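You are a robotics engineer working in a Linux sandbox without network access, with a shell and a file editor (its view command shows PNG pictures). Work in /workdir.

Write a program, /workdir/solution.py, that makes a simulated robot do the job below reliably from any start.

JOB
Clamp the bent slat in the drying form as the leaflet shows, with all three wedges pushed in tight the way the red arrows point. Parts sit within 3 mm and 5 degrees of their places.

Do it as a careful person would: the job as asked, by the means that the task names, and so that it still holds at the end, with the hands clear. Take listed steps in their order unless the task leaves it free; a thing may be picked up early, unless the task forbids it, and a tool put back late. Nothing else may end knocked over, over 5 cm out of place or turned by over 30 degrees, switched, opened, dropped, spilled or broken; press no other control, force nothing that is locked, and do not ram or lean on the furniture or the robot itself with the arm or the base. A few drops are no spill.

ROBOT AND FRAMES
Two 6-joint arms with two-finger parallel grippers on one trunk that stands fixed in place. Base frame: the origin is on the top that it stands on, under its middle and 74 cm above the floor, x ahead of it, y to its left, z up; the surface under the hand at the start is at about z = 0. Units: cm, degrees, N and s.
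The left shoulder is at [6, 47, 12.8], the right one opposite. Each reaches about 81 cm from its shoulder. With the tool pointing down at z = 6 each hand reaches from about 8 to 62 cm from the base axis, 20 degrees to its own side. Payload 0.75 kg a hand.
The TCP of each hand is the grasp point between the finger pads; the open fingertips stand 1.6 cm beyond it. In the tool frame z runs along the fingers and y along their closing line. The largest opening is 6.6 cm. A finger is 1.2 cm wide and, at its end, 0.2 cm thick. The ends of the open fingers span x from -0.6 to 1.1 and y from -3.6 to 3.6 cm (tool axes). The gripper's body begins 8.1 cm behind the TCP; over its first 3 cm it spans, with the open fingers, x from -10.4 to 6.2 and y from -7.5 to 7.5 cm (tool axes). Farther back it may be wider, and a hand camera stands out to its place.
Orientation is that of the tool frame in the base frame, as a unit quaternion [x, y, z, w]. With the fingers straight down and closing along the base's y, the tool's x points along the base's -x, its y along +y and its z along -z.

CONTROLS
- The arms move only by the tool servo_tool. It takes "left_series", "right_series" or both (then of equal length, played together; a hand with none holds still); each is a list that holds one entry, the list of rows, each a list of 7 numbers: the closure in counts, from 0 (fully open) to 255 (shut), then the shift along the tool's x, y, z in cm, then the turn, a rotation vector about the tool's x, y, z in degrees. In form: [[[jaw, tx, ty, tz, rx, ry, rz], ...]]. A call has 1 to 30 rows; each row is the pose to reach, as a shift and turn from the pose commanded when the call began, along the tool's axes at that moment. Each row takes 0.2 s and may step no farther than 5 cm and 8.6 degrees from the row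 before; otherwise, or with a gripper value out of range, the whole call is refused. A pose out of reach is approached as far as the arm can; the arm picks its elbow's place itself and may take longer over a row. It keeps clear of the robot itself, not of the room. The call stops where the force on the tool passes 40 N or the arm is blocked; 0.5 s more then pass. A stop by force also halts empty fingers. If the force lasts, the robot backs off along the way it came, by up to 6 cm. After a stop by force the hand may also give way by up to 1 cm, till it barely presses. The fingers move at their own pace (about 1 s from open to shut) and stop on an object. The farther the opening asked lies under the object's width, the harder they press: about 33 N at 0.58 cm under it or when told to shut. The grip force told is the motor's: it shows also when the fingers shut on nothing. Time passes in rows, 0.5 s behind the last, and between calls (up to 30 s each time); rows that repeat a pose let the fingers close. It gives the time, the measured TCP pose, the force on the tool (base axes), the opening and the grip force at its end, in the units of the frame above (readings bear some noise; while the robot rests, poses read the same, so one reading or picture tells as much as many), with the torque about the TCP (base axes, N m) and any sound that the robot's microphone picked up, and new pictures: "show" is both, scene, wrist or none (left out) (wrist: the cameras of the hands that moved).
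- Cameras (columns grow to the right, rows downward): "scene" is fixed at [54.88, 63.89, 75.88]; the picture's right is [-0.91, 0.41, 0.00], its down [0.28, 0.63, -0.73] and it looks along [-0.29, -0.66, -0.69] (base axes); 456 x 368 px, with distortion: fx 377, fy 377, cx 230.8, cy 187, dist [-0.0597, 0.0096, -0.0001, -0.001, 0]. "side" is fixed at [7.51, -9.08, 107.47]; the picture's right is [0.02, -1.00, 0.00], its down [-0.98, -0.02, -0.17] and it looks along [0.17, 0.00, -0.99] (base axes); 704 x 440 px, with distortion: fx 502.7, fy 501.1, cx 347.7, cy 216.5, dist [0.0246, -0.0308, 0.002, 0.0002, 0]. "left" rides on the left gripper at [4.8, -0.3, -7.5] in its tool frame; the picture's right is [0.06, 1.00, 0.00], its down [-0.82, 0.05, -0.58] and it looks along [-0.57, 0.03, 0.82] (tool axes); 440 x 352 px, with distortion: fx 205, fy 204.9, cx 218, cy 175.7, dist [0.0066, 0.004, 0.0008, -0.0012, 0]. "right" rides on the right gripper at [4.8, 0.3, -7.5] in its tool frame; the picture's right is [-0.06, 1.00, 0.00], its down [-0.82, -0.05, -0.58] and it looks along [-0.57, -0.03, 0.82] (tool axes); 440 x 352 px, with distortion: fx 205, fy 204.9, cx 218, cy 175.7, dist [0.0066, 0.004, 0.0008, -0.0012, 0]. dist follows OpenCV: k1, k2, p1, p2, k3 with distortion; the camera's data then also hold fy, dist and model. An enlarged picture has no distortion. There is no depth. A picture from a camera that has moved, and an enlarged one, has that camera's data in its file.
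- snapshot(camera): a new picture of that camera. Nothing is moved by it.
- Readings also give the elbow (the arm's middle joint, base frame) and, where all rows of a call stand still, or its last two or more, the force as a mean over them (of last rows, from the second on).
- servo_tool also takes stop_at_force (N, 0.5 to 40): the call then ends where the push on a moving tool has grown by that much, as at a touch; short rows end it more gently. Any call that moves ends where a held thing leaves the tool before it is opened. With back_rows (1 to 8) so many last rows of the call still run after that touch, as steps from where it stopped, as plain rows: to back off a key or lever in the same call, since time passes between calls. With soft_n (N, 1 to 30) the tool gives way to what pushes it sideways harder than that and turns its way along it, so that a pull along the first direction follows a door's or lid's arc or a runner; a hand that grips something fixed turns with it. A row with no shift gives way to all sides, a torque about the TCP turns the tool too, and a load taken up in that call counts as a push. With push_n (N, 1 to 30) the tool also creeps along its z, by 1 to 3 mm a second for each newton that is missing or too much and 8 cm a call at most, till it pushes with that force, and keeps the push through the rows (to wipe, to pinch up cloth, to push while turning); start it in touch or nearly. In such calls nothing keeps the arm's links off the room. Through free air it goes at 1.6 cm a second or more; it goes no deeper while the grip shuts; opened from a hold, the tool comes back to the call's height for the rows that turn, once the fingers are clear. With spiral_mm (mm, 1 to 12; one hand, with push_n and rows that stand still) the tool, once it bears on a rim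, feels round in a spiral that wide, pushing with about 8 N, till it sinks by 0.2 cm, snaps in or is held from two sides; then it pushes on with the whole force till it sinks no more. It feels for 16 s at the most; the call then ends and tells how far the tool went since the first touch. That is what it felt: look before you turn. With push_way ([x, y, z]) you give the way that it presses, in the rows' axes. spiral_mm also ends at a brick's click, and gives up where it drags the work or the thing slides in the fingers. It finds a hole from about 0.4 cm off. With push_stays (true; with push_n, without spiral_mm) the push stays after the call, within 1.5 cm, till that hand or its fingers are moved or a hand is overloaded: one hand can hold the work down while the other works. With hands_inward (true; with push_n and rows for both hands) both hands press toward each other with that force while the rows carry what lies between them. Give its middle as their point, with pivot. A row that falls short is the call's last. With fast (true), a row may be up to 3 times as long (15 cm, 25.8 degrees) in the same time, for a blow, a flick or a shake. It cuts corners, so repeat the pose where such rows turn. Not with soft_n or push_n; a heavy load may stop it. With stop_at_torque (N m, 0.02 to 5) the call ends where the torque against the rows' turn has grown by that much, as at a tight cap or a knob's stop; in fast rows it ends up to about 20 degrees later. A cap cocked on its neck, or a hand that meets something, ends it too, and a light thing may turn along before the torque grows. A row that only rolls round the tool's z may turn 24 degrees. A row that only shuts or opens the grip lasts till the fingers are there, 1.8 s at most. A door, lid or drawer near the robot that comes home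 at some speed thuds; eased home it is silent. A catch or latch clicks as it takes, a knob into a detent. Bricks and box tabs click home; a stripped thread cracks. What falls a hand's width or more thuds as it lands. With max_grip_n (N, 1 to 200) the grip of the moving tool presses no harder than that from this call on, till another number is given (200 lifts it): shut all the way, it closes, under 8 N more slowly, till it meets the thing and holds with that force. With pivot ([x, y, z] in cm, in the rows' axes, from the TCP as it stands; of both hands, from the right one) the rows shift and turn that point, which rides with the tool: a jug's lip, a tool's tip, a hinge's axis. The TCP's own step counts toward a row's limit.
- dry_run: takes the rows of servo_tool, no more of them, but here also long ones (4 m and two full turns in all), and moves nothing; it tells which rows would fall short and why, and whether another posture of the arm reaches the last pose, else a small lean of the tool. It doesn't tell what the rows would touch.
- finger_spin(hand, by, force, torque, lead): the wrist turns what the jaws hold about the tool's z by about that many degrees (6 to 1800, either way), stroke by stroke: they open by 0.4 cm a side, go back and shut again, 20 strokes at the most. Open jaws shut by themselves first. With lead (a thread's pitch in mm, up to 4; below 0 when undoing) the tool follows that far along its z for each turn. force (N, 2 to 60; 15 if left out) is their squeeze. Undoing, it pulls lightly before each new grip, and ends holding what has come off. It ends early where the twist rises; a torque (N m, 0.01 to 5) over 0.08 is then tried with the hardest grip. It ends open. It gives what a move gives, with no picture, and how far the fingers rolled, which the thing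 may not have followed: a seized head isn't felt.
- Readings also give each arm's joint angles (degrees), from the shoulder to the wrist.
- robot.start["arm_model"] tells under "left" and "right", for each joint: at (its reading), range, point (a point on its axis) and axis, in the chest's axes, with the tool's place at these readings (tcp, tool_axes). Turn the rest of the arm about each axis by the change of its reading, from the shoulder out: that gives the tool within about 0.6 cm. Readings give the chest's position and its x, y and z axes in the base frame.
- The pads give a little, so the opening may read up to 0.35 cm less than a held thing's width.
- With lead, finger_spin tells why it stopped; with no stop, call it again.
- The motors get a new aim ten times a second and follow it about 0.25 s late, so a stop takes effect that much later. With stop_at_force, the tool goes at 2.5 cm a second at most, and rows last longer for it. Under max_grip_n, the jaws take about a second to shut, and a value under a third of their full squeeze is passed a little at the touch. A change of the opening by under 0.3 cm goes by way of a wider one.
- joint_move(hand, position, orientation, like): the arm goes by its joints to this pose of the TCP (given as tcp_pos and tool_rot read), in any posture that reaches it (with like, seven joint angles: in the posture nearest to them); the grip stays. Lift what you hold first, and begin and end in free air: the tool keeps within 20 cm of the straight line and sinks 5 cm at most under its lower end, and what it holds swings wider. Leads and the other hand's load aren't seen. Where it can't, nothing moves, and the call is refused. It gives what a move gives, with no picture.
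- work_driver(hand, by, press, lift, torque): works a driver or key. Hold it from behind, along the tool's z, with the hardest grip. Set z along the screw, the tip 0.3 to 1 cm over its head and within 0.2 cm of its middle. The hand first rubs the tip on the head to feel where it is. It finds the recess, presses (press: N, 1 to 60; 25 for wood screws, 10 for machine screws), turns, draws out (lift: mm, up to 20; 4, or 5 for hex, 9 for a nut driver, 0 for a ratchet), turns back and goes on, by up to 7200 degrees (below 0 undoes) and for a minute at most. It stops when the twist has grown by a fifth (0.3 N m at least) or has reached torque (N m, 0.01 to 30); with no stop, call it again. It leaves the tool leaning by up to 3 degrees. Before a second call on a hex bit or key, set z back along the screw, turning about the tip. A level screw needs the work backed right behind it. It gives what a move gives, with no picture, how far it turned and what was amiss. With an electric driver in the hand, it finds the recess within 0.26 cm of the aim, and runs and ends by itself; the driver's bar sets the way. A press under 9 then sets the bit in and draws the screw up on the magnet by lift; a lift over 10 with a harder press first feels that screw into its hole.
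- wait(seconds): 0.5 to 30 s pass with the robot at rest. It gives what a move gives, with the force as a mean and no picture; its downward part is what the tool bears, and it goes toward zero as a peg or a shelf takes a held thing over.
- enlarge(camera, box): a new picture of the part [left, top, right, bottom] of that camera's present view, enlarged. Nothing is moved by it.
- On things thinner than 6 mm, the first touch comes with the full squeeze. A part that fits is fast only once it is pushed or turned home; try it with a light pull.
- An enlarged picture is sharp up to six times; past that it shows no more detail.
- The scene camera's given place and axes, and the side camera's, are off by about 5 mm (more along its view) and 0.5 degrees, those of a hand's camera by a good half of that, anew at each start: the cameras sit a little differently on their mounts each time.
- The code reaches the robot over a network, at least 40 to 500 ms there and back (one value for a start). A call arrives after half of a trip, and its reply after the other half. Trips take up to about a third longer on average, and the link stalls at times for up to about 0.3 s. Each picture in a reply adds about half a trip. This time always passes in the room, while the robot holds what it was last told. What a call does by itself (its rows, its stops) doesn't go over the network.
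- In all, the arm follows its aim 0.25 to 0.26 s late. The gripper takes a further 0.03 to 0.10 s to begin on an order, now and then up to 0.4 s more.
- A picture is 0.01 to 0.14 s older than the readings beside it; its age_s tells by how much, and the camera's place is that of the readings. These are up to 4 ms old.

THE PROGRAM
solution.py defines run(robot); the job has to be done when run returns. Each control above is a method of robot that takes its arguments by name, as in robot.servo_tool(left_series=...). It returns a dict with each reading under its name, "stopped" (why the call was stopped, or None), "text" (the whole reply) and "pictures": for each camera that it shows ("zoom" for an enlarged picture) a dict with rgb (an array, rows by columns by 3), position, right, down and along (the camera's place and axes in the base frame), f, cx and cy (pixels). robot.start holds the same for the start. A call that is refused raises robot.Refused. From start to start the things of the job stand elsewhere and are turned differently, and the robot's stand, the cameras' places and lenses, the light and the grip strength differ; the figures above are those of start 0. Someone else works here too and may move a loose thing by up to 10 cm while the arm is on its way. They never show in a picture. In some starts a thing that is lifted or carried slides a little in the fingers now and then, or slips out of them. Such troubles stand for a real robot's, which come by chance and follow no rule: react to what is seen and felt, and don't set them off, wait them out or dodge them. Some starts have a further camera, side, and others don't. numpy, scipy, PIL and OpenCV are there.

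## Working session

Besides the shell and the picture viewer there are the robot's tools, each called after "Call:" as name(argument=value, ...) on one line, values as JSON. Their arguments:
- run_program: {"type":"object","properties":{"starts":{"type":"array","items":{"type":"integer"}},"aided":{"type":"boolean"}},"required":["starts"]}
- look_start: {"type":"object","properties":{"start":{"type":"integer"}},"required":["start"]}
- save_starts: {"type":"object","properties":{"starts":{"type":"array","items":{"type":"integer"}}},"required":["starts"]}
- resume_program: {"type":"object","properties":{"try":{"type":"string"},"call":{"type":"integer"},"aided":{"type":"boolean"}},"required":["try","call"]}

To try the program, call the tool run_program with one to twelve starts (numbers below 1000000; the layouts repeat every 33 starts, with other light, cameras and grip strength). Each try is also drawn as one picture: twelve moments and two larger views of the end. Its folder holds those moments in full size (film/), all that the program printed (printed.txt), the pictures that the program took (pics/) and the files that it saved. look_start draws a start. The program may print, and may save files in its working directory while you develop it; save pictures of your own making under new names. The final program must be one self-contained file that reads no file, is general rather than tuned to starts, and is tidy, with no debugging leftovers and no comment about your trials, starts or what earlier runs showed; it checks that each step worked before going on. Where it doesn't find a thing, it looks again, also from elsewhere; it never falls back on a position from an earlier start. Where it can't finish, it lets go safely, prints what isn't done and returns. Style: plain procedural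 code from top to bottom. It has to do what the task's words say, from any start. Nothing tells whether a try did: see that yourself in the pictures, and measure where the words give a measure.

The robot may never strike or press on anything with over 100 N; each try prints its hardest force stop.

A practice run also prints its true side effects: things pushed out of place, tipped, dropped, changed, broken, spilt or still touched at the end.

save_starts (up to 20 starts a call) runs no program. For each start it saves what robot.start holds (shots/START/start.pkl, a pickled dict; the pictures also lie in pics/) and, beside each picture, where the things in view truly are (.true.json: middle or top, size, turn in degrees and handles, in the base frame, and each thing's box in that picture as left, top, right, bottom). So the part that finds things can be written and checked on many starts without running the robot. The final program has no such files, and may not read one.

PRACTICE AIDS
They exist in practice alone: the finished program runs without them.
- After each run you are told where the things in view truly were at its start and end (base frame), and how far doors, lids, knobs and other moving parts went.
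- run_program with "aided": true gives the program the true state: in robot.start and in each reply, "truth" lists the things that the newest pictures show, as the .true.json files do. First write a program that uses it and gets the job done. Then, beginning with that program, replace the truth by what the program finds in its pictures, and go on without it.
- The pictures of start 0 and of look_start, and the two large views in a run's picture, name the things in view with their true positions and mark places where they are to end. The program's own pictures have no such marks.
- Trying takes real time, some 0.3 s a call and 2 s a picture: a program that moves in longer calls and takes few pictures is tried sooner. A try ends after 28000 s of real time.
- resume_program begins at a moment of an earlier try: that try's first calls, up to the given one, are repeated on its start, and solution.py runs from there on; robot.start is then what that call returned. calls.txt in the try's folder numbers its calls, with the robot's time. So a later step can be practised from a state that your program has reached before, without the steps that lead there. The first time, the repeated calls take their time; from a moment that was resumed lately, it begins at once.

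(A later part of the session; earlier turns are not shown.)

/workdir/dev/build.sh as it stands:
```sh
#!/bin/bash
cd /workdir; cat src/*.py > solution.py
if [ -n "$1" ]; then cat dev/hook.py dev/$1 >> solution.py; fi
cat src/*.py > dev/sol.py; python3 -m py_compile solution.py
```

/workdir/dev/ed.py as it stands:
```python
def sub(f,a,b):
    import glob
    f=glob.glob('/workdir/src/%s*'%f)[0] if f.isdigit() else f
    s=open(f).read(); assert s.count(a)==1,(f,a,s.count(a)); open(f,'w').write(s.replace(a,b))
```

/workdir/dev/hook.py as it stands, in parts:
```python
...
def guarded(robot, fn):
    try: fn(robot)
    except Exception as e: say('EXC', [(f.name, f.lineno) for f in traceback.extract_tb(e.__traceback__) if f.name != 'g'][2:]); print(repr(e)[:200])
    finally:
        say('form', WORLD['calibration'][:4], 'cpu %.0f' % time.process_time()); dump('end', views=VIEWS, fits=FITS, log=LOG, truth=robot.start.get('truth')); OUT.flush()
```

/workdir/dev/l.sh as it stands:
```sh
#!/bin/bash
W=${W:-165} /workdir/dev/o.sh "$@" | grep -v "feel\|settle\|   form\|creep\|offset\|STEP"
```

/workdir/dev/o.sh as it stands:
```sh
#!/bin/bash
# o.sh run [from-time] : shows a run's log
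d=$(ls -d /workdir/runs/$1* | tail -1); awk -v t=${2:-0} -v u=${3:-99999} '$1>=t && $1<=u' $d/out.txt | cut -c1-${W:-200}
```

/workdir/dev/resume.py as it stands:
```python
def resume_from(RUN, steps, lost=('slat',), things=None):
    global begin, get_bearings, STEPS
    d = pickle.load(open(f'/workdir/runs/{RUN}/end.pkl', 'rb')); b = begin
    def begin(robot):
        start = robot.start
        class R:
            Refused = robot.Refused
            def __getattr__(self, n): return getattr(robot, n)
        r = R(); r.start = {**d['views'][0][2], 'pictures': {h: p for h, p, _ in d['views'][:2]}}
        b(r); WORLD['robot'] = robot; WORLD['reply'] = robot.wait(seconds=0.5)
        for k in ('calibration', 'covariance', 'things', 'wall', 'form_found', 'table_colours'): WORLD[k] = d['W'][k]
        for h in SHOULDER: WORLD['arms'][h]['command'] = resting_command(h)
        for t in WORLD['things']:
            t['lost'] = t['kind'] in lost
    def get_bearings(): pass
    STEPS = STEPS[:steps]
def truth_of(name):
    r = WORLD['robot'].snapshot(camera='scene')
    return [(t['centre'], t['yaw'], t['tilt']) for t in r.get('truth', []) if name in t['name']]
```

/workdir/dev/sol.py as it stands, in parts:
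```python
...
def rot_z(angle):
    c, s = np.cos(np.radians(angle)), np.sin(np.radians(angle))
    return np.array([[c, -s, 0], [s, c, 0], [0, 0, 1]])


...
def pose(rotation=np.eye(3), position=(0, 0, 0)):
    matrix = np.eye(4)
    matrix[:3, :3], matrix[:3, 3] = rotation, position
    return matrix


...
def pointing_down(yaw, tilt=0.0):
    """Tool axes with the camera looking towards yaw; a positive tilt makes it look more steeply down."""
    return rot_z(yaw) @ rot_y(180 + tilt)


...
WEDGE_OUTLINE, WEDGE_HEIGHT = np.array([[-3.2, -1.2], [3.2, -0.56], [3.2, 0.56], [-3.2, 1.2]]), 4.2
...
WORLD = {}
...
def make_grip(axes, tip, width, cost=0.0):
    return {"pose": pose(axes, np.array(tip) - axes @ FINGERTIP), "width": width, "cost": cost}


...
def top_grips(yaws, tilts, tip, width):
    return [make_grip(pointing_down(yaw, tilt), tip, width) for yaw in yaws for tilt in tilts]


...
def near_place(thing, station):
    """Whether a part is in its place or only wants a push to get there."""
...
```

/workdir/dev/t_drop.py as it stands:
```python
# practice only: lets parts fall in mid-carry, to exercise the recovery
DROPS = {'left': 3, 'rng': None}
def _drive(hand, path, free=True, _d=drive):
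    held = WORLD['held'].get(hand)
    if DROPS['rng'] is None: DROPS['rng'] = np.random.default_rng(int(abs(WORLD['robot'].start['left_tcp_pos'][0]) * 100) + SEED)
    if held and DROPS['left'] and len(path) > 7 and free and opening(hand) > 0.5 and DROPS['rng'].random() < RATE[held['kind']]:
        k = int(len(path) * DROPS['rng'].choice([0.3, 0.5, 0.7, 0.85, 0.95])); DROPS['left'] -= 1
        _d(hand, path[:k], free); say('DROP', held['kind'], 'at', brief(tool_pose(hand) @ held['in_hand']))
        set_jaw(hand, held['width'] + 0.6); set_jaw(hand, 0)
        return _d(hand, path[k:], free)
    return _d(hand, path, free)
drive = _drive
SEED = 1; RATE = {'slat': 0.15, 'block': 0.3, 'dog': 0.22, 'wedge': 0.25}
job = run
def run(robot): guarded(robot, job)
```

Call:
resume_program(try="032_start3", call=712, aided=true)

```text
start 3: the program ran to its end; ended at 1471 s after 97 calls; force stops 0; side effects: none; picture: runs/034_start3/film.png
truly, at the start (base frame, cm): bent slat middle [31.7, 23.7, 2.6], turned 173.0 degrees; curved clamping block middle [47.4, 42.5, 1.5], turned 28.0 degrees; bench dog middle [20.5, -20.8, 1.2], turned 106.0 degrees; wedge middle [22.0, -39.7, 2.1], turned -154.0 degrees; bench dog middle [8.1, -20.7, 3.8], turned -50.0 degrees; wedge middle [10.0, -6.6, 2.1], turned -133.0 degrees; bench dog middle [20.7, 6.5, 3.8], turned -157.0 degrees; wedge middle [31.2, -36.2, 2.1], turned -86.0 degrees; dog stand middle [35.0, -25.0, 1.3], turned -90.0 degrees; leaflet middle [56.3, -10.1, 13.3], turned -94.0 degrees
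truly, at the end (base frame, cm): bent slat middle [36.5, -1.4, 5.4], turned -90.0 degrees; curved clamping block middle [35.0, -1.6, 4.3], turned -90.0 degrees; bench dog middle [31.0, -12.4, 4.6], turned -138.0 degrees; wedge middle [39.4, -39.0, 3.2], turned -150.0 degrees; bench dog middle [29.3, -1.3, 4.6], turned 18.0 degrees; wedge middle [31.4, -1.3, 4.9], turned -96.0 degrees; bench dog middle [31.1, 9.9, 4.6], turned -35.0 degrees; wedge middle [33.1, 9.2, 4.9], turned -113.0 degrees; dog stand middle [35.0, -25.0, 1.3], turned -90.0 degrees; leaflet middle [56.3, -10.1, 13.3], turned -94.0 degrees; wide splat middle [31.2, 64.7, 1.0], turned -1.0 degrees; narrow slat middle [22.5, 64.7, 1.0], turned 2.0 degrees; narrow slat middle [39.7, 64.7, 1.0], turned -3.0 degrees; round peg middle [47.0, 64.0, 2.3], turned -90.0 degrees; peg stand middle [47.0, 66.5, 0.9], turned -90.0 degrees; round peg middle [47.0, 69.0, 2.3], turned -90.0 degrees
shut 14 1.5 1.77 [([39.6, -38.9, 3.2], 90)]
 lifted 1.77 [([39.5, -39.1, 7.3], 90)]
 turned 45 1.76 [([38.5, -38.1, 6.5], 46)]
 back 1.76 [([39.4, -39.2, 7.3], 90)]
shut 200 1.5 1.68 [([39.6, -39.0, 3.2], 90)]
 lifted 1.68 [([39.5, -39.0, 7.3], 90)]
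 turned 45 1.68 [([38.5, -38.1, 6.4], 45)]
 back 1.68 [([39.4, -39.2, 7.2], 90)]
shut 200 3.0 1.4 [([39.5, -38.9, 3.2], 90)]
 lifted 1.4 [([39.5, -39.0, 7.2], 90)]
 turned 45 1.4 [([37.6, -37.4, 6.9], 45)]
 back 1.4 [([39.3, -39.2, 7.1], 90)]
```

```bash
cd /workdir && cat > /tmp/e.py <<'EOF'
import sys; sys.path.insert(0,'/workdir/dev')
from ed import sub
sub('50','''def top_grips(yaws, tilts, tip, width):
    return [make_grip(pointing_down(yaw, tilt), tip, width) for yaw in yaws for tilt in tilts]
''','''def wedge_grip(axes):
    """Across the thickness near the thick end; from far over the thin end, in the middle, so that it can't swing."""
    if axes[0, 2] < -0.6:
        return make_grip(axes, (-0.2, 0, 0.25), 1.8)
    return make_grip(axes, (-1.7, 0, WEDGE_HEIGHT / 2 - 0.95), 2.12)
''')
sub('50','''    grips = top_grips((90, 270), range(-35, 36, 7), (0, 0, height / 2 - depth), np.ptp(radii))
''','''    grips = [make_grip(pointing_down(yaw, tilt), (0, 0, height / 2 - depth), np.ptp(radii))
             for yaw in (90, 270) for tilt in range(-35, 36, 7)]
''')
sub('50','''top_grips((0, 180), range(-48, 49, 8), (-1.7, 0, WEDGE_HEIGHT / 2 - 0.95), 2.12)''','''[wedge_grip(pointing_down(yaw, tilt)) for yaw in (0, 180) for tilt in range(-48, 49, 8)]''')
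EOF
python3 /tmp/e.py; awk '$2>1270 && $2<1274' runs/032_start3/calls.txt; awk '$2>985 && $2<990' runs/029_start9/calls.txt | tail -1;  awk '$2>160 && $2<176' runs/029_start1/calls.txt | tail -2; W=150 dev/l.sh 029_start9 700 900 | grep "DROP\|PRINT\|search"; W=150 dev/l.sh 029_start0 270 420 | grep "DROP\|PRINT\|search"
cat > dev/t_res.py <<'EOF'
exec(open('/workdir/dev/resume.py').read())
resume_from('032_start3', 8, ())
_b = begin
def begin(robot):
    _b(robot)
    for t in WORLD['things']: t['lost'] = t['kind'] == 'wedge' and t['pose'][1, 3] < -25
STEPS = [('wedge', 2)]
job = run
def run(robot): guarded(robot, job)
EOF
dev/build.sh t_res.py
```

```text
694 1272.1 s servo_tool
642 989.4 s servo_tool
78 173.6 s servo_tool
79 173.9 s snapshot
 724.1 DROP wedge at [30.34 -5.09  9.83] yaw 85.5 tilt 0.3
 727.9 PRINT trouble: the wedge isn't in the fingers as it should be
 744.5   search wedge [122, 123] ['[30.69 -5.76  4.04] yaw 95.8 tilt 89.8 t0.29'] cpu 1.7
 757.8   search wedge [122, 123, 124] ['[30.7  -5.89  4.07] yaw -85.1 tilt 89.9 t0.32'] cpu 2.0
 797.5   search wedge [125, 126, 127, 128] ['[29.76 -5.99  4.56] yaw -90.7 tilt 0.0 t0.23'] cpu 5.1
 815.3   search wedge [136, 137] ['[29.96 -5.95  4.64] yaw -96.3 tilt 0.1 t0.30'] cpu 1.4
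 843.4   search wedge [125, 126, 127, 128] ['[29.94 -6.28  4.86] yaw 85.3 tilt 0.2 t0.16'] cpu 5.0
 859.5   search wedge [144, 145] ['[30.46 -5.8   4.07] yaw -79.5 tilt 90.0 t0.22'] cpu 1.5
 287.5 DROP block at [27.09  5.92 10.79] yaw -58.7 tilt 0.5
 294.8 PRINT trouble: the block isn't in the fingers as it should be
 319.4   search block [35, 36] ['[34.65 -1.88  4.12] yaw -4.7 tilt 0.4 t0.63'] cpu 2.4
 327.8 PRINT trouble: there is no way to grip the block and bring it to its place
 333.8 PRINT trouble: there is no way to grip the block and bring it to its place
 340.9 PRINT trouble: there is no way to grip the block and bring it to its place
 347.3 PRINT trouble: there is no way to grip the block and bring it to its place
 355.3 PRINT not done: block, dog 1, dog 2, dog 3, wedge 1, wedge 2, wedge 3
```

Call:
resume_program(try="032_start3", call=694, aided=true)

```text
start 3: the program ran to its end; ended at 1539 s after 149 calls; force stops 0; side effects: none; picture: runs/035_start3/film.png
truly, at the start (base frame, cm): bent slat middle [31.7, 23.7, 2.6], turned 173.0 degrees; curved clamping block middle [47.4, 42.5, 1.5], turned 28.0 degrees; bench dog middle [20.5, -20.8, 1.2], turned 106.0 degrees; wedge middle [22.0, -39.7, 2.1], turned -154.0 degrees; bench dog middle [8.1, -20.7, 3.8], turned -50.0 degrees; wedge middle [10.0, -6.6, 2.1], turned -133.0 degrees; bench dog middle [20.7, 6.5, 3.8], turned -157.0 degrees; wedge middle [31.2, -36.2, 2.1], turned -86.0 degrees; dog stand middle [35.0, -25.0, 1.3], turned -90.0 degrees; leaflet middle [56.3, -10.1, 13.3], turned -94.0 degrees
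truly, at the end (base frame, cm): bent slat middle [36.5, -1.4, 5.4], turned -90.0 degrees; curved clamping block middle [35.0, -1.6, 4.3], turned -90.0 degrees; bench dog middle [31.0, -12.4, 4.6], turned -136.0 degrees; wedge middle [33.0, -11.8, 4.9], turned -78.0 degrees; bench dog middle [29.3, -1.3, 4.6], turned 18.0 degrees; wedge middle [31.4, -1.3, 4.9], turned -96.0 degrees; bench dog middle [31.1, 9.9, 4.6], turned -35.0 degrees; wedge middle [33.1, 9.2, 4.9], turned -113.0 degrees; dog stand middle [35.0, -25.0, 1.3], turned -90.0 degrees; wide splat middle [31.2, 64.7, 1.0], turned -1.0 degrees; narrow slat middle [22.5, 64.7, 1.0], turned 2.0 degrees; narrow slat middle [39.7, 64.7, 1.0], turned -3.0 degrees; round peg middle [47.0, 64.0, 2.3], turned -90.0 degrees; peg stand middle [47.0, 66.5, 0.9], turned -90.0 degrees; round peg middle [47.0, 69.0, 2.3], turned -90.0 degrees
the slat is clamped
```

```bash
cd /workdir && W=150 dev/l.sh 035_start3 900 4000 | grep "PRINT\|PICK\|in hand\|search\|EXC"; awk '$2>293 && $2<296' runs/029_start0/calls.txt | tail -1;  awk '$2>726 && $2<729' runs/029_start9/calls.txt | tail -1
cat > dev/t_res.py <<'EOF'
exec(open('/workdir/dev/resume.py').read())
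resume_from('029_start0', 2, ('block',))
job = run
def run(robot): guarded(robot, job)
EOF
dev/build.sh t_res.py
```

```text
1289.4   search wedge [2, 3] ['[ 39.19 -38.91   3.23] yaw 119.3 tilt 89.5 t0.70'] cpu 4.0
1289.4  PICK wedge right [ 40.27 -40.01   3.94] yaw 134.5 tilt 41.5 -> [ 38.51 -38.51   3.34] yaw 135.0 tilt 48.0
1338.5    in hand v[9] share 0.96 n 24 change [ 0.23 -0.01  0.07  0.06  9.78 -0.84] opening 1.74
1356.8  PICK wedge right [ 39.94 -39.94   4.48] yaw -45.0 tilt 0.0 -> [ 33.12 -14.83   7.38] yaw -77.9 tilt 0.0
1386.9    in hand v[15] share 1.00 n 75 change [ 0.02  0.06 -0.   -0.23 -0.59  1.11] opening 2.07
1424.7  EXCESS 2 -1.734
1467.1  EXCESS 2 -0.209
1515.4  EXCESS 2 0.006
1530.6  EXCESS 2 0.008
1538.7 PRINT the slat is clamped
133 295.3 s snapshot
487 727.9 s snapshot
```

Call:
resume_program(try="029_start0", call=133, aided=true)

```text
start 0: the program ran to its end; ended at 628 s after 182 calls; force stops 0; side effects: none; picture: runs/036_start0/film.png
truly, at the start (base frame, cm): bent slat middle [18.2, 4.5, 2.6], turned 92.0 degrees; curved clamping block middle [41.2, 29.2, 1.5], turned 21.0 degrees; bench dog middle [45.4, -16.2, 3.8], turned 171.0 degrees; wedge middle [18.1, -33.1, 2.1], turned -138.0 degrees; bench dog middle [28.2, -32.7, 3.8], turned 45.0 degrees; wedge middle [42.7, -34.1, 2.1], turned 153.0 degrees; bench dog middle [47.3, -11.7, 3.8], turned 113.0 degrees; wedge middle [47.4, 3.3, 2.1], turned -85.0 degrees; dog stand middle [35.0, -25.0, 1.3], turned -90.0 degrees; leaflet middle [61.4, -4.6, 13.3], turned -88.0 degrees
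truly, at the end (base frame, cm): bent slat middle [36.5, -1.7, 5.4], turned -90.0 degrees; curved clamping block middle [35.0, -1.3, 4.3], turned 90.0 degrees; bench dog middle [45.4, -16.2, 3.8], turned 171.0 degrees; wedge middle [18.1, -33.1, 2.1], turned -138.0 degrees; bench dog middle [28.2, -32.7, 3.8], turned 45.0 degrees; wedge middle [42.7, -34.1, 2.1], turned 153.0 degrees; bench dog middle [47.3, -11.7, 3.8], turned 113.0 degrees; wedge middle [47.4, 3.3, 2.1], turned -85.0 degrees; dog stand middle [35.0, -25.0, 1.3], turned -90.0 degrees; wide splat middle [31.2, 64.7, 1.0], turned -1.0 degrees; narrow slat middle [22.5, 64.7, 1.0], turned 2.0 degrees; narrow slat middle [39.7, 64.7, 1.0], turned -3.0 degrees; round peg middle [47.0, 64.0, 2.3], turned -90.0 degrees; peg stand middle [47.0, 66.5, 0.9], turned -90.0 degrees; round peg middle [47.0, 69.0, 2.3], turned -90.0 degrees
trouble: the slat isn't seen at its place
the slat is clamped
```

```bash
cd /workdir && W=150 dev/l.sh 036_start0 200 4000 | head -30
cat > dev/t_res.py <<'EOF'
exec(open('/workdir/dev/resume.py').read())
resume_from('029_start9', 8, ())
_b = begin
def begin(robot):
    _b(robot)
    WORLD['things'] = [t for t in WORLD['things'] if t['kind'] != 'wedge' or near_place(t, 0)]
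    WORLD['things'] += [{'kind': 'wedge', 'pose': pose(rot_z(85), (30.3, -5, 4.7)), 'loose': 1, 'lost': True}, {'kind': 'wedge', 'pose': pose(rot_z(-38), (59.45, -34.71, 1.83)), 'loose': 1, 'lost': True}]
STEPS = [('wedge', 1)]
job = run
def run(robot): guarded(robot, job)
EOF
dev/build.sh t_res.py
```

```text
 313.8   search block [2, 3] ['[19.79 10.24  3.03] yaw 167.1 tilt 4.0 t0.45'] cpu 5.9
 325.8    lies slat False v[4] share 0.41 n 73 ['0.40', '0.44', '0.36'] change [ 0.  0.  0. -0.  0.  0.]
 331.6    lies slat False v[5] share 0.54 n 71 ['0.33', '0.50', '0.46'] change [ 0.  0.  0. -0.  0.  0.]
 331.6 PRINT trouble: the slat isn't seen at its place
 346.9   search slat [6, 7] ['[30.3  -0.35  3.1 ] yaw 167.9 tilt 87.5 t0.58'] cpu 8.4
 346.9   plan slat [30.3  -0.35  3.1 ] cost inf None None True cpu 0.6
 346.9   plan slat [30.3  -0.35  3.1 ] cost 12.3 left 44 False cpu 2.0
 346.9  PICK slat left [31.21  2.74  4.42] yaw 73.6 tilt 7.6 -> [33.79 35.62  2.88] yaw 143.9 tilt 61.2
 363.5    lies slat True v[8] share 0.70 n 68 ['0.44', '0.87', '0.80'] change [ 0.69 -1.5  -0.02  0.95  2.55 -0.25]
 363.5  pick slat False opening 6.6
 363.5   plan slat [29.85 -1.78  3.79] cost inf None None True cpu 0.7
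 363.5   plan slat [29.85 -1.78  3.79] cost 6.4 left 37 False cpu 3.1
 363.5  PICK slat left [29.88 -1.68  4.96] yaw 74.2 tilt 17.6 -> [36.71 33.75  2.85] yaw 145.9 tilt 62.5
 371.6    lies slat True v[9] share 0.95 n 70  change [ 0.17  1.9   0.01 -0.8   0.99 -2.21]
 371.6  pick slat False opening 6.6
 371.6   plan slat [30.36  0.05  3.97] cost inf None None True cpu 1.1
 371.6   plan slat [30.36  0.05  3.97] cost 7.2 left 27 False cpu 3.5
 371.6  PICK slat left [30.47  0.35  5.11] yaw -106.6 tilt 2.8 -> [36.17 34.04  2.83] yaw -30.0 tilt 61.0
 386.9    lies slat True v[10] share 0.86 n 74  change [ 0.18  0.39 -0.1  -0.52  1.95  3.42]
 390.5    lies slat True v[11] share 0.86 n 72  change [-0.17  0.01 -0.05  0.17 -0.06  0.48]
 402.8  pick slat True opening 5.1
 409.9    in hand v[12] share 0.89 n 64 change [ 0.3  -0.04 -0.11  1.63  3.15  1.23] opening 5.1
 418.7  let go left [ 0.1  -0.01  0.28 -1.    0.67  0.  ] F [-4.8, 1.5, 10.9]
 426.9   plan slat [36.   33.    2.31] cost 0.9 left 14 True cpu 0.3
 426.9  PICK slat left [35.99 33.01  3.13] yaw 150.0 tilt 14.0 -> [30.57 -1.88  5.88] yaw 89.3 tilt 14.0
 437.9    lies slat True v[13] share 0.92 n 97  change [-0.04 -0.28  0.09  0.3  -0.03 -2.1 ]
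 441.9    lies slat True v[14] share 0.97 n 96  change [ 0.   -0.02  0.03  0.2  -0.04  0.09]
 453.8  pick slat True opening 1.13
 457.7    in hand v[15] share 1.00 n 49 change [-0.03 -0.02 -0.02 -0.14 -1.03  0.7 ] opening 1.13
 466.6  let go left [-0.01 -0.09  0.08 -0.19 -0.07  0.11] F [1.0, -0.6, 9.7]
```

Call:
resume_program(try="029_start9", call=487, aided=true)

```text
start 9: the program ran to its end; ended at 898 s after 122 calls; force stops 0; side effects: none; picture: runs/037_start9/film.png
truly, at the start (base frame, cm): bent slat middle [46.1, 22.9, 2.6], turned -176.0 degrees; curved clamping block middle [38.1, 43.4, 1.5], turned -12.0 degrees; bench dog middle [15.8, -22.2, 3.8], turned 95.0 degrees; wedge middle [59.6, -35.4, 2.1], turned 140.0 degrees; bench dog middle [18.4, 2.6, 3.8], turned 147.0 degrees; wedge middle [35.9, -37.2, 2.1], turned 53.0 degrees; bench dog middle [18.5, -35.4, 3.8], turned 84.0 degrees; wedge middle [51.1, -30.0, 2.1], turned -44.0 degrees; dog stand middle [35.0, -25.0, 1.3], turned -90.0 degrees; leaflet middle [62.1, -3.2, 13.3], turned -89.0 degrees
truly, at the end (base frame, cm): bent slat middle [36.5, -1.6, 5.4], turned -90.0 degrees; curved clamping block middle [35.0, -1.3, 4.3], turned -90.0 degrees; bench dog middle [29.3, -1.2, 4.6], turned -163.0 degrees; wedge middle [59.6, -35.4, 2.1], turned 140.0 degrees; bench dog middle [31.1, 9.9, 4.6], turned -135.0 degrees; wedge middle [40.4, -32.5, 0.9], turned 96.0 degrees; bench dog middle [31.0, -12.4, 4.6], turned -79.0 degrees; wedge middle [31.4, -1.3, 4.9], turned -96.0 degrees; dog stand middle [35.0, -25.0, 1.3], turned -90.0 degrees; wide splat middle [31.2, 64.7, 1.0], turned -1.0 degrees; narrow slat middle [22.5, 64.7, 1.0], turned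 2.0 degrees; narrow slat middle [39.7, 64.7, 1.0], turned -3.0 degrees; peg stand middle [47.0, 66.5, 0.9], turned -90.0 degrees
the slat is clamped
```

```bash
cd /workdir && W=150 dev/l.sh 037_start9 200 4000 | head -30
```

```text
 744.7   search wedge [2, 3] ['[30.35 -6.62  4.61] yaw 83.2 tilt 0.1 t0.66'] cpu 1.8
 763.5   search wedge [4, 5] ['[ 59.6  -34.64   1.73] yaw -39.0 tilt 0.2 t0.70'] cpu 0.5
 763.5   plan wedge [30.35 -6.62  4.61] cost 2.1 right 5 True cpu 1.8
 763.5  PICK wedge right [30.16 -8.16  7.33] yaw -96.8 tilt 8.1 -> [30.58 -4.25  7.39] yaw -94.8 tilt 8.0
 771.1    lies wedge True v[7] share 0.94 n 80  change [-0.06  0.02 -0.   -0.01 -0.04 -0.7 ]
 774.5    lies wedge True v[9] share 0.98 n 82  change [ 0.03 -0.02 -0.03  0.04  0.13 -0.18]
 781.6  pick wedge True opening 2.06
 782.6    in hand v[11] share 1.00 n 76 change [-0.04 -0.12 -0.04  0.04 -0.88 -0.25] opening 2.06
 802.3  let go right [ 0.05 -0.1  -0.13 -0.26  0.   -0.28] F [-1.9, -3.0, 1.6]
 811.5    lies wedge True v[13] share 1.00 n 77  change [-0.02 -0.07 -0.03 -0.53  0.02 -0.18]
 811.5    lies dog True v[13] share 1.00 n 79  change [ 0.08 -0.02 -0.   -0.11 -0.33 -0.13]
 815.3    lies wedge True v[15] share 0.99 n 74  change [ 0.02 -0.02 -0.02 -0.25  0.05  0.16]
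 815.3    lies dog True v[15] share 0.99 n 75  change [ 0.01  0.02  0.01 -0.01  0.1  -0.26]
 815.3  EXCESS 1 -1.675
 815.3  push wedge right [30.55 -7.16  5.66] yaw 90.9 tilt 16.0 length 1.68
 839.6  PUSHED wedge from 0.00 to 1.38 went 1.369
 846.5    lies wedge True v[17] share 1.00 n 87  change [ 0.26 -0.05 -0.02  0.12  0.04  0.14]
 846.5    lies dog True v[17] share 0.99 n 79  change [-0.06  0.04 -0.01 -0.12 -0.    0.05]
 850.2    lies wedge True v[19] share 1.00 n 86  change [ 0.03 -0.03 -0.01 -0.2  -0.04  0.16]
 850.2    lies dog True v[19] share 1.00 n 77  change [ 0.01  0.02  0.01 -0.02 -0.12 -0.04]
 850.2  EXCESS 1 -0.081
 872.1  PUSHED wedge from 1.37 to 1.45 went 1.448
 879.3    lies wedge True v[21] share 1.00 n 86  change [-0.03 -0.01 -0.02 -0.04  0.01 -0.42]
 879.3    lies dog True v[21] share 1.00 n 77  change [-0.01  0.01 -0.   -0.01 -0.04  0.45]
 883.1    lies wedge True v[23] share 1.00 n 88  change [-0.01  0.02 -0.02  0.38  0.04 -0.21]
 883.1    lies dog True v[23] share 1.00 n 80  change [-0.01 -0.02 -0.01  0.05  0.2   0.25]
 883.1  EXCESS 1 -0.031
 887.0    lies wedge True v[25] share 1.00 n 87  change [ 0.   -0.01  0.01  0.06 -0.07  0.24]
 887.0    lies dog True v[25] share 1.00 n 81  change [-0.    0.01 -0.   -0.01  0.    0.39]
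 890.4    lies wedge True v[27] share 1.00 n 86  change [ 0.02 -0.03 -0.   -0.22 -0.    0.  ]
```

```bash
cd /workdir && W=150 dev/l.sh 036_start0 467 4000 | grep -v "slat" | head -14; sed -i 's/^SEED = 1; RATE.*/SEED = 2; RATE = {"slat": 0.15, "block": 0.3, "dog": 0.2, "wedge": 0.25}/; s/DROPS = {.left.: 3/DROPS = {"left": 2/' dev/t_drop.py; dev/build.sh t_drop.py; cp -r src src_ctx8a
```

```text
 481.4  still there True
 520.1   plan block [19.79 10.24  3.03] cost 0.7 left 7 True cpu 0.7
 520.1  PICK block left [19.67  9.5   3.8 ] yaw 76.0 tilt 16.3 -> [30.18 -1.15  4.9 ] yaw -90.7 tilt 14.0
 526.7    lies block True v[19] share 0.93 n 84  change [ 0.73 -0.71 -0.19 -3.74  4.73 -0.94]
 530.7    lies block True v[20] share 0.74 n 73 ['0.60', '0.61'] change [ 0.07 -0.15 -0.07  1.07  1.86  0.69]
 543.1  pick block True opening 1.94
 556.4    in hand v[21] share 0.98 n 51 change [-0.45 -0.08  1.44  0.67 -4.23 -1.56] opening 1.93
 566.5  let go left [ 0.14 -0.02 -0.07 -0.23 -0.1   0.04] F [-0.6, 0.7, 2.5]
 576.8    lies block True v[22] share 0.91 n 147  change [ 0.11  0.48 -0.06  0.11 -0.39 -1.  ]
 576.8  ERROR block None [-2.99  0.48 -0.06  0.11 -0.39 -1.  ]
 576.8  push block left [28.54 -1.02  5.13] yaw -173.8 tilt 28.9 length 2.99
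 581.1    lies block True v[23] share 0.93 n 161  change [ 0.03 -0.06 -0.04 -0.1  -0.36  0.06]
 581.1  still there True
 609.4  PUSHED block from 0.00 to 3.29 went 2.739
```

Call:
run_program(starts=[1,4,7,10,12,13,15,18], aided=true)

```text
start 1: the program ran to its end; ended at 1378 s after 741 calls; force stops 0; side effects: df dog2 on the floor; picture: runs/038_start1/film.png
truly, at the start (base frame, cm): bent slat middle [30.4, 16.4, 2.6], turned -162.0 degrees; curved clamping block middle [32.4, 33.7, 1.5], turned -8.0 degrees; bench dog middle [48.5, -20.8, 1.2], turned -89.0 degrees; wedge middle [21.7, -38.4, 2.1], turned -46.0 degrees; bench dog middle [47.6, -30.3, 3.8], turned -77.0 degrees; wedge middle [21.1, -22.0, 2.1], turned -100.0 degrees; bench dog middle [47.5, -13.0, 3.8], turned -175.0 degrees; wedge middle [41.4, -45.1, 2.1], turned -72.0 degrees; dog stand middle [35.0, -35.0, 1.3], turned -90.0 degrees; leaflet middle [62.2, -12.7, 13.3], turned -90.0 degrees
truly, at the end (base frame, cm): bent slat middle [36.5, -11.3, 5.4], turned -90.0 degrees; curved clamping block middle [35.0, -11.4, 4.3], turned -90.0 degrees; bench dog middle [29.3, -11.3, 4.6], turned -101.0 degrees; wedge middle [21.7, -38.4, 2.1], turned -46.0 degrees; bench dog middle [-20.7, -12.0, -72.8], turned -103.0 degrees; wedge middle [21.1, -22.0, 2.1], turned -100.0 degrees; bench dog middle [31.2, -0.1, 4.6], turned -149.0 degrees; wedge middle [41.4, -45.1, 2.1], turned -72.0 degrees; dog stand middle [35.0, -35.0, 1.3], turned -90.0 degrees; wide splat middle [31.2, 54.7, 1.0], turned -1.0 degrees; narrow slat middle [22.5, 54.7, 1.0], turned 2.0 degrees; narrow slat middle [39.7, 54.7, 1.0], turned -3.0 degrees; round peg middle [47.0, 54.0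, 2.3], turned -90.0 degrees; peg stand middle [47.0, 56.5, 0.9], turned -90.0 degrees; round peg middle [47.0, 59.0, 2.3], turned -90.0 degrees
trouble: the block isn't in the fingers as it should be
trouble: the dog isn't in the fingers as it should be
trouble: no dog is found
trouble: no dog is found
trouble: no dog is found
trouble: no dog is found
not done: dog 3, wedge 1, wedge 2, wedge 3

start 4: the program ran to its end; ended at 974 s after 673 calls; force stops 0; side effects: none; picture: runs/038_start4/film.png
truly, at the start (base frame, cm): bent slat middle [23.2, 21.7, 2.6], turned -169.0 degrees; curved clamping block middle [33.6, 34.6, 1.5], turned 170.0 degrees; bench dog middle [35.7, -20.9, 3.8], turned -180.0 degrees; wedge middle [35.4, -33.8, 2.1], turned 148.0 degrees; bench dog middle [50.0, -28.5, 3.8], turned 148.0 degrees; wedge middle [45.7, -39.6, 2.1], turned -52.0 degrees; bench dog middle [15.6, -16.5, 3.8], turned -48.0 degrees; wedge middle [49.1, -11.3, 2.1], turned 86.0 degrees; dog stand middle [35.0, -25.0, 1.3], turned -90.0 degrees; leaflet middle [62.7, -1.2, 13.3], turned -90.0 degrees
truly, at the end (base frame, cm): bent slat middle [36.5, -1.5, 5.4], turned -90.0 degrees; curved clamping block middle [35.0, -1.4, 4.3], turned -90.0 degrees; bench dog middle [29.3, -1.2, 4.6], turned -11.0 degrees; wedge middle [31.4, -1.3, 4.9], turned -95.0 degrees; bench dog middle [31.0, -12.4, 4.6], turned 69.0 degrees; wedge middle [33.1, 9.3, 4.9], turned -114.0 degrees; bench dog middle [31.1, 10.0, 4.6], turned 58.0 degrees; wedge middle [33.0, -11.9, 4.9], turned -78.0 degrees; dog stand middle [35.0, -25.0, 1.3], turned -90.0 degrees; wide splat middle [31.2, 64.7, 1.0], turned -1.0 degrees; narrow slat middle [22.5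, 64.7, 1.0], turned 2.0 degrees; narrow slat middle [39.7, 64.7, 1.0], turned -3.0 degrees; peg stand middle [47.0, 66.5, 0.9], turned -90.0 degrees
trouble: the slat isn't in the fingers as it should be
trouble: the block isn't in the fingers as it should be
the slat is clamped

start 7: the program ran to its end; ended at 1239 s after 661 calls; force stops 0; side effects: df dog1 on the floor; picture: runs/038_start7/film.png
truly, at the start (base frame, cm): bent slat middle [36.0, 22.5, 2.6], turned -173.0 degrees; curved clamping block middle [43.6, 38.8, 1.5], turned -17.0 degrees; bench dog middle [24.5, -15.8, 3.8], turned -104.0 degrees; wedge middle [37.9, -42.3, 2.1], turned 67.0 degrees; bench dog middle [48.6, -4.6, 3.8], turned -50.0 degrees; wedge middle [18.5, -25.0, 2.1], turned -156.0 degrees; bench dog middle [19.1, -11.2, 3.8], turned -174.0 degrees; wedge middle [28.3, -37.3, 2.1], turned 153.0 degrees; dog stand middle [35.0, -25.0, 1.3], turned -90.0 degrees; leaflet middle [62.7, -1.5, 13.3], turned -90.0 degrees
truly, at the end (base frame, cm): bent slat middle [36.5, -1.4, 5.4], turned -90.0 degrees; curved clamping block middle [35.0, -1.3, 4.3], turned -90.0 degrees; bench dog middle [14.4, 26.9, -72.8], turned 116.0 degrees; wedge middle [37.9, -42.3, 2.1], turned 67.0 degrees; bench dog middle [29.3, -1.2, 4.6], turned -57.0 degrees; wedge middle [18.5, -25.0, 2.1], turned -156.0 degrees; bench dog middle [31.2, 9.9, 4.6], turned -101.0 degrees; wedge middle [28.3, -37.3, 2.1], turned 153.0 degrees; dog stand middle [35.0, -25.0, 1.3], turned -90.0 degrees; wide splat middle [31.2, 64.7, 1.0], turned -1.0 degrees; narrow slat middle [22.5, 64.7, 1.0], turned 2.0 degrees; narrow slat middle [39.7, 64.7, 1.0], turned -3.0 degrees;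 round peg middle [47.0, 64.0, 2.3], turned -90.0 degrees; peg stand middle [47.0, 66.5, 0.9], turned -90.0 degrees; round peg middle [47.0, 69.0, 2.3], turned -90.0 degrees
trouble: the dog isn't in the fingers as it should be
trouble: no dog is found
trouble: no dog is found
trouble: no dog is found
trouble: no dog is found
not done: dog 3, wedge 1, wedge 2, wedge 3

start 10: the program ran to its end; ended at 849 s after 543 calls; force stops 0; side effects: none; picture: runs/038_start10/film.png
truly, at the start (base frame, cm): bent slat middle [28.0, 13.2, 2.6], turned -171.0 degrees; curved clamping block middle [29.0, 33.1, 1.5], turned 1.0 degrees; bench dog middle [46.1, -11.1, 3.8], turned 33.0 degrees; wedge middle [40.2, -47.2, 2.1], turned 51.0 degrees; bench dog middle [19.7, -18.2, 3.8], turned -38.0 degrees; wedge middle [10.9, -31.6, 2.1], turned 12.0 degrees; bench dog middle [9.3, -17.6, 3.8], turned -58.0 degrees; wedge middle [20.8, -35.5, 2.1], turned 33.0 degrees; dog stand middle [35.0, -35.0, 1.3], turned -90.0 degrees; leaflet middle [60.8, -13.2, 13.3], turned -92.0 degrees
truly, at the end (base frame, cm): bent slat middle [36.5, -11.5, 5.4], turned -90.0 degrees; curved clamping block middle [35.0, -11.6, 4.3], turned -90.0 degrees; bench dog middle [31.0, -22.5, 4.6], turned 11.0 degrees; wedge middle [33.0, -21.9, 4.9], turned -78.0 degrees; bench dog middle [29.3, -11.2, 4.6], turned 171.0 degrees; wedge middle [33.1, -0.7, 4.9], turned -114.0 degrees; bench dog middle [31.1, 0.0, 4.6], turned 34.0 degrees; wedge middle [31.4, -11.3, 4.9], turned -96.0 degrees; dog stand middle [35.0, -35.0, 1.3], turned -90.0 degrees; wide splat middle [31.2, 54.7, 1.0], turned -1.0 degrees; narrow slat middle [22.5, 54.7, 1.0], turned 2.0 degrees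; narrow slat middle [39.7, 54.7, 1.0], turned -3.0 degrees; round peg middle [47.0, 54.0, 2.3], turned -90.0 degrees; peg stand middle [47.0, 56.5, 0.9], turned -90.0 degrees
the slat is clamped

start 12: the program ran to its end; ended at 1015 s after 693 calls; force stops 0; side effects: none; picture: runs/038_start12/film.png
truly, at the start (base frame, cm): bent slat middle [26.2, 26.6, 2.6], turned 172.0 degrees; curved clamping block middle [42.1, 42.8, 1.5], turned -21.0 degrees; bench dog middle [39.1, -38.5, 3.8], turned 155.0 degrees; wedge middle [22.9, -32.2, 2.1], turned 10.0 degrees; bench dog middle [51.4, -32.7, 3.8], turned 52.0 degrees; wedge middle [23.6, -16.9, 2.1], turned -125.0 degrees; bench dog middle [21.0, 4.4, 3.8], turned -159.0 degrees; wedge middle [53.4, -43.1, 2.1], turned 108.0 degrees; dog stand middle [35.0, -25.0, 1.3], turned -90.0 degrees; leaflet middle [58.8, -4.2, 13.3], turned -95.0 degrees
truly, at the end (base frame, cm): bent slat middle [36.5, -1.6, 5.4], turned -90.0 degrees; curved clamping block middle [35.0, -1.3, 4.3], turned -90.0 degrees; bench dog middle [31.0, -12.5, 4.6], turned -167.0 degrees; wedge middle [33.0, -11.9, 4.9], turned -78.0 degrees; bench dog middle [29.3, -1.2, 4.6], turned 17.0 degrees; wedge middle [31.4, -1.3, 4.9], turned -95.0 degrees; bench dog middle [31.1, 9.9, 4.6], turned -19.0 degrees; wedge middle [33.1, 9.2, 4.9], turned -114.0 degrees; dog stand middle [35.0, -25.0, 1.3], turned -90.0 degrees; wide splat middle [31.2, 64.7, 1.0], turned -1.0 degrees; narrow slat middle [22.5, 64.7, 1.0], turned 2.0 degrees; narrow slat middle [39.7, 64.7, 1.0], turned -3.0 degrees; round peg middle [47.0, 64.0, 2.3], turned -90.0 degrees; peg stand middle [47.0, 66.5, 0.9], turned -90.0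 degrees; round peg middle [47.0, 69.0, 2.3], turned -90.0 degrees
trouble: the dog isn't in the fingers as it should be
trouble: the dog isn't in the fingers as it should be
the slat is clamped

start 13: the program ran to its end; ended at 1030 s after 663 calls; force stops 0; side effects: none; picture: runs/038_start13/film.png
truly, at the start (base frame, cm): bent slat middle [18.9, 3.2, 2.6], turned -93.0 degrees; curved clamping block middle [31.8, 34.6, 1.5], turned -177.0 degrees; bench dog middle [47.8, -25.4, 3.8], turned 175.0 degrees; wedge middle [10.7, -25.8, 2.1], turned -136.0 degrees; bench dog middle [19.1, -14.7, 3.8], turned -177.0 degrees; wedge middle [30.8, -38.8, 2.1], turned 131.0 degrees; bench dog middle [14.0, -35.5, 3.8], turned 119.0 degrees; wedge middle [52.7, -31.1, 2.1], turned 80.0 degrees; round peg middle [47.0, 64.0, 2.3], turned -90.0 degrees; dog stand middle [35.0, -25.0, 1.3], turned -90.0 degrees; narrow slat middle [39.7, 64.7, 1.0], turned -3.0 degrees; wide splat middle [31.2, 64.7, 1.0], turned -1.0 degrees; peg stand middle [47.0, 66.5, 0.9], turned -90.0 degrees; round peg middle [47.0, 69.0, 2.3], turned -90.0 degrees; narrow slat middle [22.5, 64.7, 1.0], turned 2.0 degrees
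truly, at the end (base frame, cm): bent slat middle [36.5, -1.3, 5.4], turned -90.0 degrees; curved clamping block middle [35.0, -1.7, 4.3], turned -90.0 degrees; bench dog middle [29.3, -1.2, 4.6], turned 168.0 degrees; wedge middle [31.4, -1.4, 4.9], turned -95.0 degrees; bench dog middle [31.1, 10.0, 4.6], turned -105.0 degrees; wedge middle [33.1, 9.2, 4.9], turned -113.0 degrees; bench dog middle [31.0, -12.4, 4.6], turned -127.0 degrees; wedge middle [33.0, -11.9, 4.9], turned -77.0 degrees; dog stand middle [35.0, -25.0, 1.3], turned -90.0 degrees; wide splat middle [31.2, 64.7, 1.0], turned -1.0 degrees; narrow slat middle [22.5, 64.7, 1.0], turned 2.0 degrees; narrow slat middle [39.7, 64.7, 1.0], turned -3.0 degrees; peg stand middle [47.0, 66.5, 0.9], turned -90.0 degrees
trouble: the dog isn't in the fingers as it should be
the slat is clamped

start 15: the program ran to its end; ended at 1234 s after 787 calls; force stops 0; side effects: none; picture: runs/038_start15/film.png
truly, at the start (base frame, cm): bent slat middle [43.9, 13.6, 2.6], turned -67.0 degrees; curved clamping block middle [29.5, 34.8, 1.5], turned 179.0 degrees; bench dog middle [39.5, -45.6, 3.8], turned -143.0 degrees; wedge middle [22.5, -27.4, 2.1], turned -157.0 degrees; bench dog middle [28.5, -46.0, 3.8], turned -24.0 degrees; wedge middle [48.0, -25.1, 2.1], turned 110.0 degrees; bench dog middle [47.5, -14.7, 3.8], turned 138.0 degrees; wedge middle [30.7, -53.0, 2.1], turned -43.0 degrees; round peg middle [47.0, 54.0, 2.3], turned -90.0 degrees; narrow slat middle [39.7, 54.7, 1.0], turned -3.0 degrees; wide splat middle [31.2, 54.7, 1.0], turned -1.0 degrees; round peg middle [47.0, 59.0, 2.3], turned -90.0 degrees; peg stand middle [47.0, 56.5, 0.9], turned -90.0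 degrees; dog stand middle [35.0, -35.0, 1.3], turned -90.0 degrees; narrow slat middle [22.5, 54.7, 1.0], turned 2.0 degrees
truly, at the end (base frame, cm): bent slat middle [36.5, -11.7, 5.4], turned -90.0 degrees; curved clamping block middle [35.0, -11.4, 4.3], turned -90.0 degrees; bench dog middle [31.0, -22.5, 4.6], turned 31.0 degrees; wedge middle [33.1, -0.8, 4.9], turned -114.0 degrees; bench dog middle [31.1, 0.0, 4.6], turned -74.0 degrees; wedge middle [33.0, -21.8, 4.9], turned -78.0 degrees; bench dog middle [29.3, -11.2, 4.6], turned 101.0 degrees; wedge middle [31.4, -11.2, 4.9], turned -96.0 degrees; dog stand middle [35.0, -35.0, 1.3], turned -90.0 degrees; wide splat middle [31.2, 54.7, 1.0], turned -1.0 degrees; narrow slat middle [22.5, 54.7, 1.0], turned 2.0 degrees; narrow slat middle [39.7, 54.7, 1.0], turned -3.0 degrees; peg stand middle [47.0, 56.5, 0.9], turned -90.0 degrees
trouble: the dog isn't in the fingers as it should be
trouble: the wedge isn't in the fingers as it should be
the slat is clamped

start 18: the program ran to its end; ended at 1310 s after 807 calls; force stops 0; side effects: none; picture: runs/038_start18/film.png
truly, at the start (base frame, cm): bent slat middle [33.6, 18.9, 2.6], turned -168.0 degrees; curved clamping block middle [42.9, 36.3, 1.5], turned -176.0 degrees; bench dog middle [32.0, -42.7, 3.8], turned -153.0 degrees; wedge middle [8.9, -23.7, 2.1], turned -80.0 degrees; bench dog middle [49.4, -38.6, 3.8], turned -152.0 degrees; wedge middle [20.0, -15.4, 2.1], turned 38.0 degrees; bench dog middle [46.2, -31.7, 3.8], turned 108.0 degrees; wedge middle [51.3, -29.3, 2.1], turned 86.0 degrees; dog stand middle [35.0, -25.0, 1.3], turned -90.0 degrees; leaflet middle [60.8, -2.5, 13.3], turned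 -93.0 degrees
truly, at the end (base frame, cm): bent slat middle [36.5, -1.4, 5.4], turned -90.0 degrees; curved clamping block middle [35.0, -1.7, 4.3], turned -90.0 degrees; bench dog middle [29.3, -1.2, 4.6], turned 127.0 degrees; wedge middle [33.1, 9.2, 4.9], turned -113.0 degrees; bench dog middle [30.9, -12.4, 4.6], turned 12.0 degrees; wedge middle [31.4, -1.3, 4.9], turned -95.0 degrees; bench dog middle [31.1, 9.9, 4.6], turned 90.0 degrees; wedge middle [33.0, -11.9, 4.9], turned -77.0 degrees; dog stand middle [35.0, -25.0, 1.3], turned -90.0 degrees; wide splat middle [31.2, 64.7, 1.0], turned -1.0 degrees; narrow slat middle [22.5, 64.7, 1.0], turned 2.0 degrees; narrow slat middle [39.7, 64.7, 1.0], turned -3.0 degrees; peg stand middle [47.0, 66.5, 0.9], turned -90.0 degrees
trouble: the block isn't in the fingers as it should be
the part is put down by feel: the block isn't in the fingers as it should be
trouble: the dog isn't in the fingers as it should be
the slat is clamped
```

```bash
cd /workdir && for d in runs/038_* runs/029_*; do grep -A6 "DROP" $d/out.txt | grep "DROP\|search" | cut -c1-125 | sed "s|^|${d:5} |"; done | grep -v "^029.*search \(wedge\|slat\|block\)" | head -50; grep -l "left the tool" runs/*/out.txt | head
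```

```text
038_start1  220.6 DROP block at [31.51 32.37 12.72] yaw 83.1 tilt 0.8
038_start1  259.2   search block [30, 31] [] cpu 2.9
038_start1  270.6   search block [30, 31, 32] [] cpu 3.8
038_start1  317.2   search block [33, 34, 35, 36] ['[31.58 33.72  1.23] yaw 68.4 tilt 0.4 t0.73'] cpu 6.7
038_start1  447.3 DROP dog at [34.21 -6.05 14.65] yaw 70.3 tilt 0.2
038_start1  472.4   search dog [56, 57] [] cpu 0.7
038_start1  489.6   search dog [56, 57, 58] [] cpu 1.0
038_start1  535.0   search dog [59, 60, 61, 62] [] cpu 4.8
038_start1  574.3   search dog [59, 60, 61, 62] [] cpu 3.5
038_start12  341.1 DROP dog at [ 31.58 -12.27  11.64] yaw 65.7 tilt 0.4
038_start12  363.4   search dog [50, 51] ['[12.01 -7.22  1.1 ] yaw 2.1 tilt 89.7 t0.71'] cpu 0.9
038_start12  453.7 DROP dog at [ 30.54 -12.71  14.96] yaw 164.2 tilt 0.6
038_start12  474.9   search dog [73, 74] ['[15.43 -8.66  1.11] yaw -5.7 tilt 89.6 t0.80'] cpu 1.4
038_start13  379.5 DROP dog at [29.75 -3.26 11.67] yaw 60.1 tilt 0.1
038_start13  402.9   search dog [53, 54] ['[29.42 -3.2   6.42] yaw -91.1 tilt 0.2 t0.47'] cpu 1.8
038_start15  350.9 DROP dog at [ 38.36 -40.42  14.65] yaw 100.5 tilt 0.4
038_start15  375.7   search dog [50, 51] [] cpu 1.1
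038_start15  388.1   search dog [50, 51, 52] [] cpu 1.3
038_start15  429.8   search dog [53, 54, 55, 56] ['[ 30.71 -41.91   1.07] yaw -161.5 tilt 89.2 t0.68'] cpu 2.5
038_start15  635.3 DROP wedge at [31.82 -4.77 13.12] yaw 65.8 tilt 0.1
038_start15  660.8   search wedge [103, 104] ['[31.81 -4.96  4.52] yaw 76.6 tilt 0.2 t0.55'] cpu 8.3
038_start18  260.0 DROP slat at [26.33 14.91  7.75] yaw -33.6 tilt 0.2
038_start18  656.2 DROP dog at [ 47.28 -33.47  11.71] yaw 74.6 tilt 0.6
038_start18  678.8   search dog [99, 100] [] cpu 1.1
038_start18  691.1   search dog [99, 100, 101] [] cpu 0.7
038_start18  731.5   search dog [102, 103, 104, 105] ['[ 43.19 -31.69   1.01] yaw 151.8 tilt 87.8 t0.48'] cpu 3.5
038_start4  118.5 DROP slat at [27.86  4.32 11.09] yaw -20.8 tilt 0.2
038_start4  146.8   search slat [24, 25] ['[27.92  4.62  5.2 ] yaw -21.1 tilt 0.2 t0.69'] cpu 0.9
038_start4  255.4 DROP block at [30.05 -1.29 10.18] yaw -0.2 tilt 0.1
038_start4  282.6   search block [35, 36] ['[29.96 -1.34  4.05] yaw -0.2 tilt 0.4 t0.59'] cpu 8.4
038_start7  383.3 DROP dog at [ 23.74 -12.17   8.45] yaw 100.4 tilt 0.1
038_start7  411.5   search dog [50, 51] [] cpu 0.8
038_start7  429.1   search dog [50, 51, 52] [] cpu 1.0
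038_start7  476.9   search dog [53, 54, 55, 56] [] cpu 3.5
038_start7  515.6   search dog [53, 54, 55, 56] [] cpu 4.4
029_start0  174.6 DROP slat at [30.56 -1.84 18.15] yaw -0.6 tilt 0.6
029_start0  287.5 DROP block at [27.09  5.92 10.79] yaw -58.7 tilt 0.5
029_start1  138.6 DROP slat at [28.13  5.91  7.78] yaw -0.1 tilt 0.4
029_start1  150.6 DROP slat at [29.03  9.23  9.26] yaw -53.1 tilt 0.0
029_start3  720.0 DROP wedge at [ 28.66 -12.87  14.43] yaw 71.2 tilt 0.1
029_start3  827.0 DROP wedge at [ 19.44 -13.49   7.78] yaw 84.0 tilt 0.3
029_start6  665.0 DROP wedge at [ 48.5  -13.85  10.45] yaw 77.8 tilt 0.1
029_start8  148.1 DROP slat at [11.97 21.03 10.93] yaw 45.1 tilt 0.4
029_start8  217.7 DROP slat at [28.27 -0.49 14.12] yaw -13.4 tilt 0.2
029_start8  467.6 DROP dog at [23.1  10.96  8.49] yaw -65.6 tilt 0.5
029_start8  492.6   search dog [48, 49] ['[23.08 10.93  3.54] yaw -111.8 tilt 0.2 t0.55'] cpu 0.8
029_start9  455.9 DROP wedge at [ 37.3  -33.66  12.03] yaw -95.7 tilt 0.2
029_start9  724.1 DROP wedge at [30.34 -5.09  9.83] yaw 85.5 tilt 0.3
runs/019_start7/out.txt
runs/022_start2/out.txt
runs/027_start7/out.txt
runs/029_start6/out.txt
runs/038_start1/out.txt
runs/038_start18/out.txt
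```

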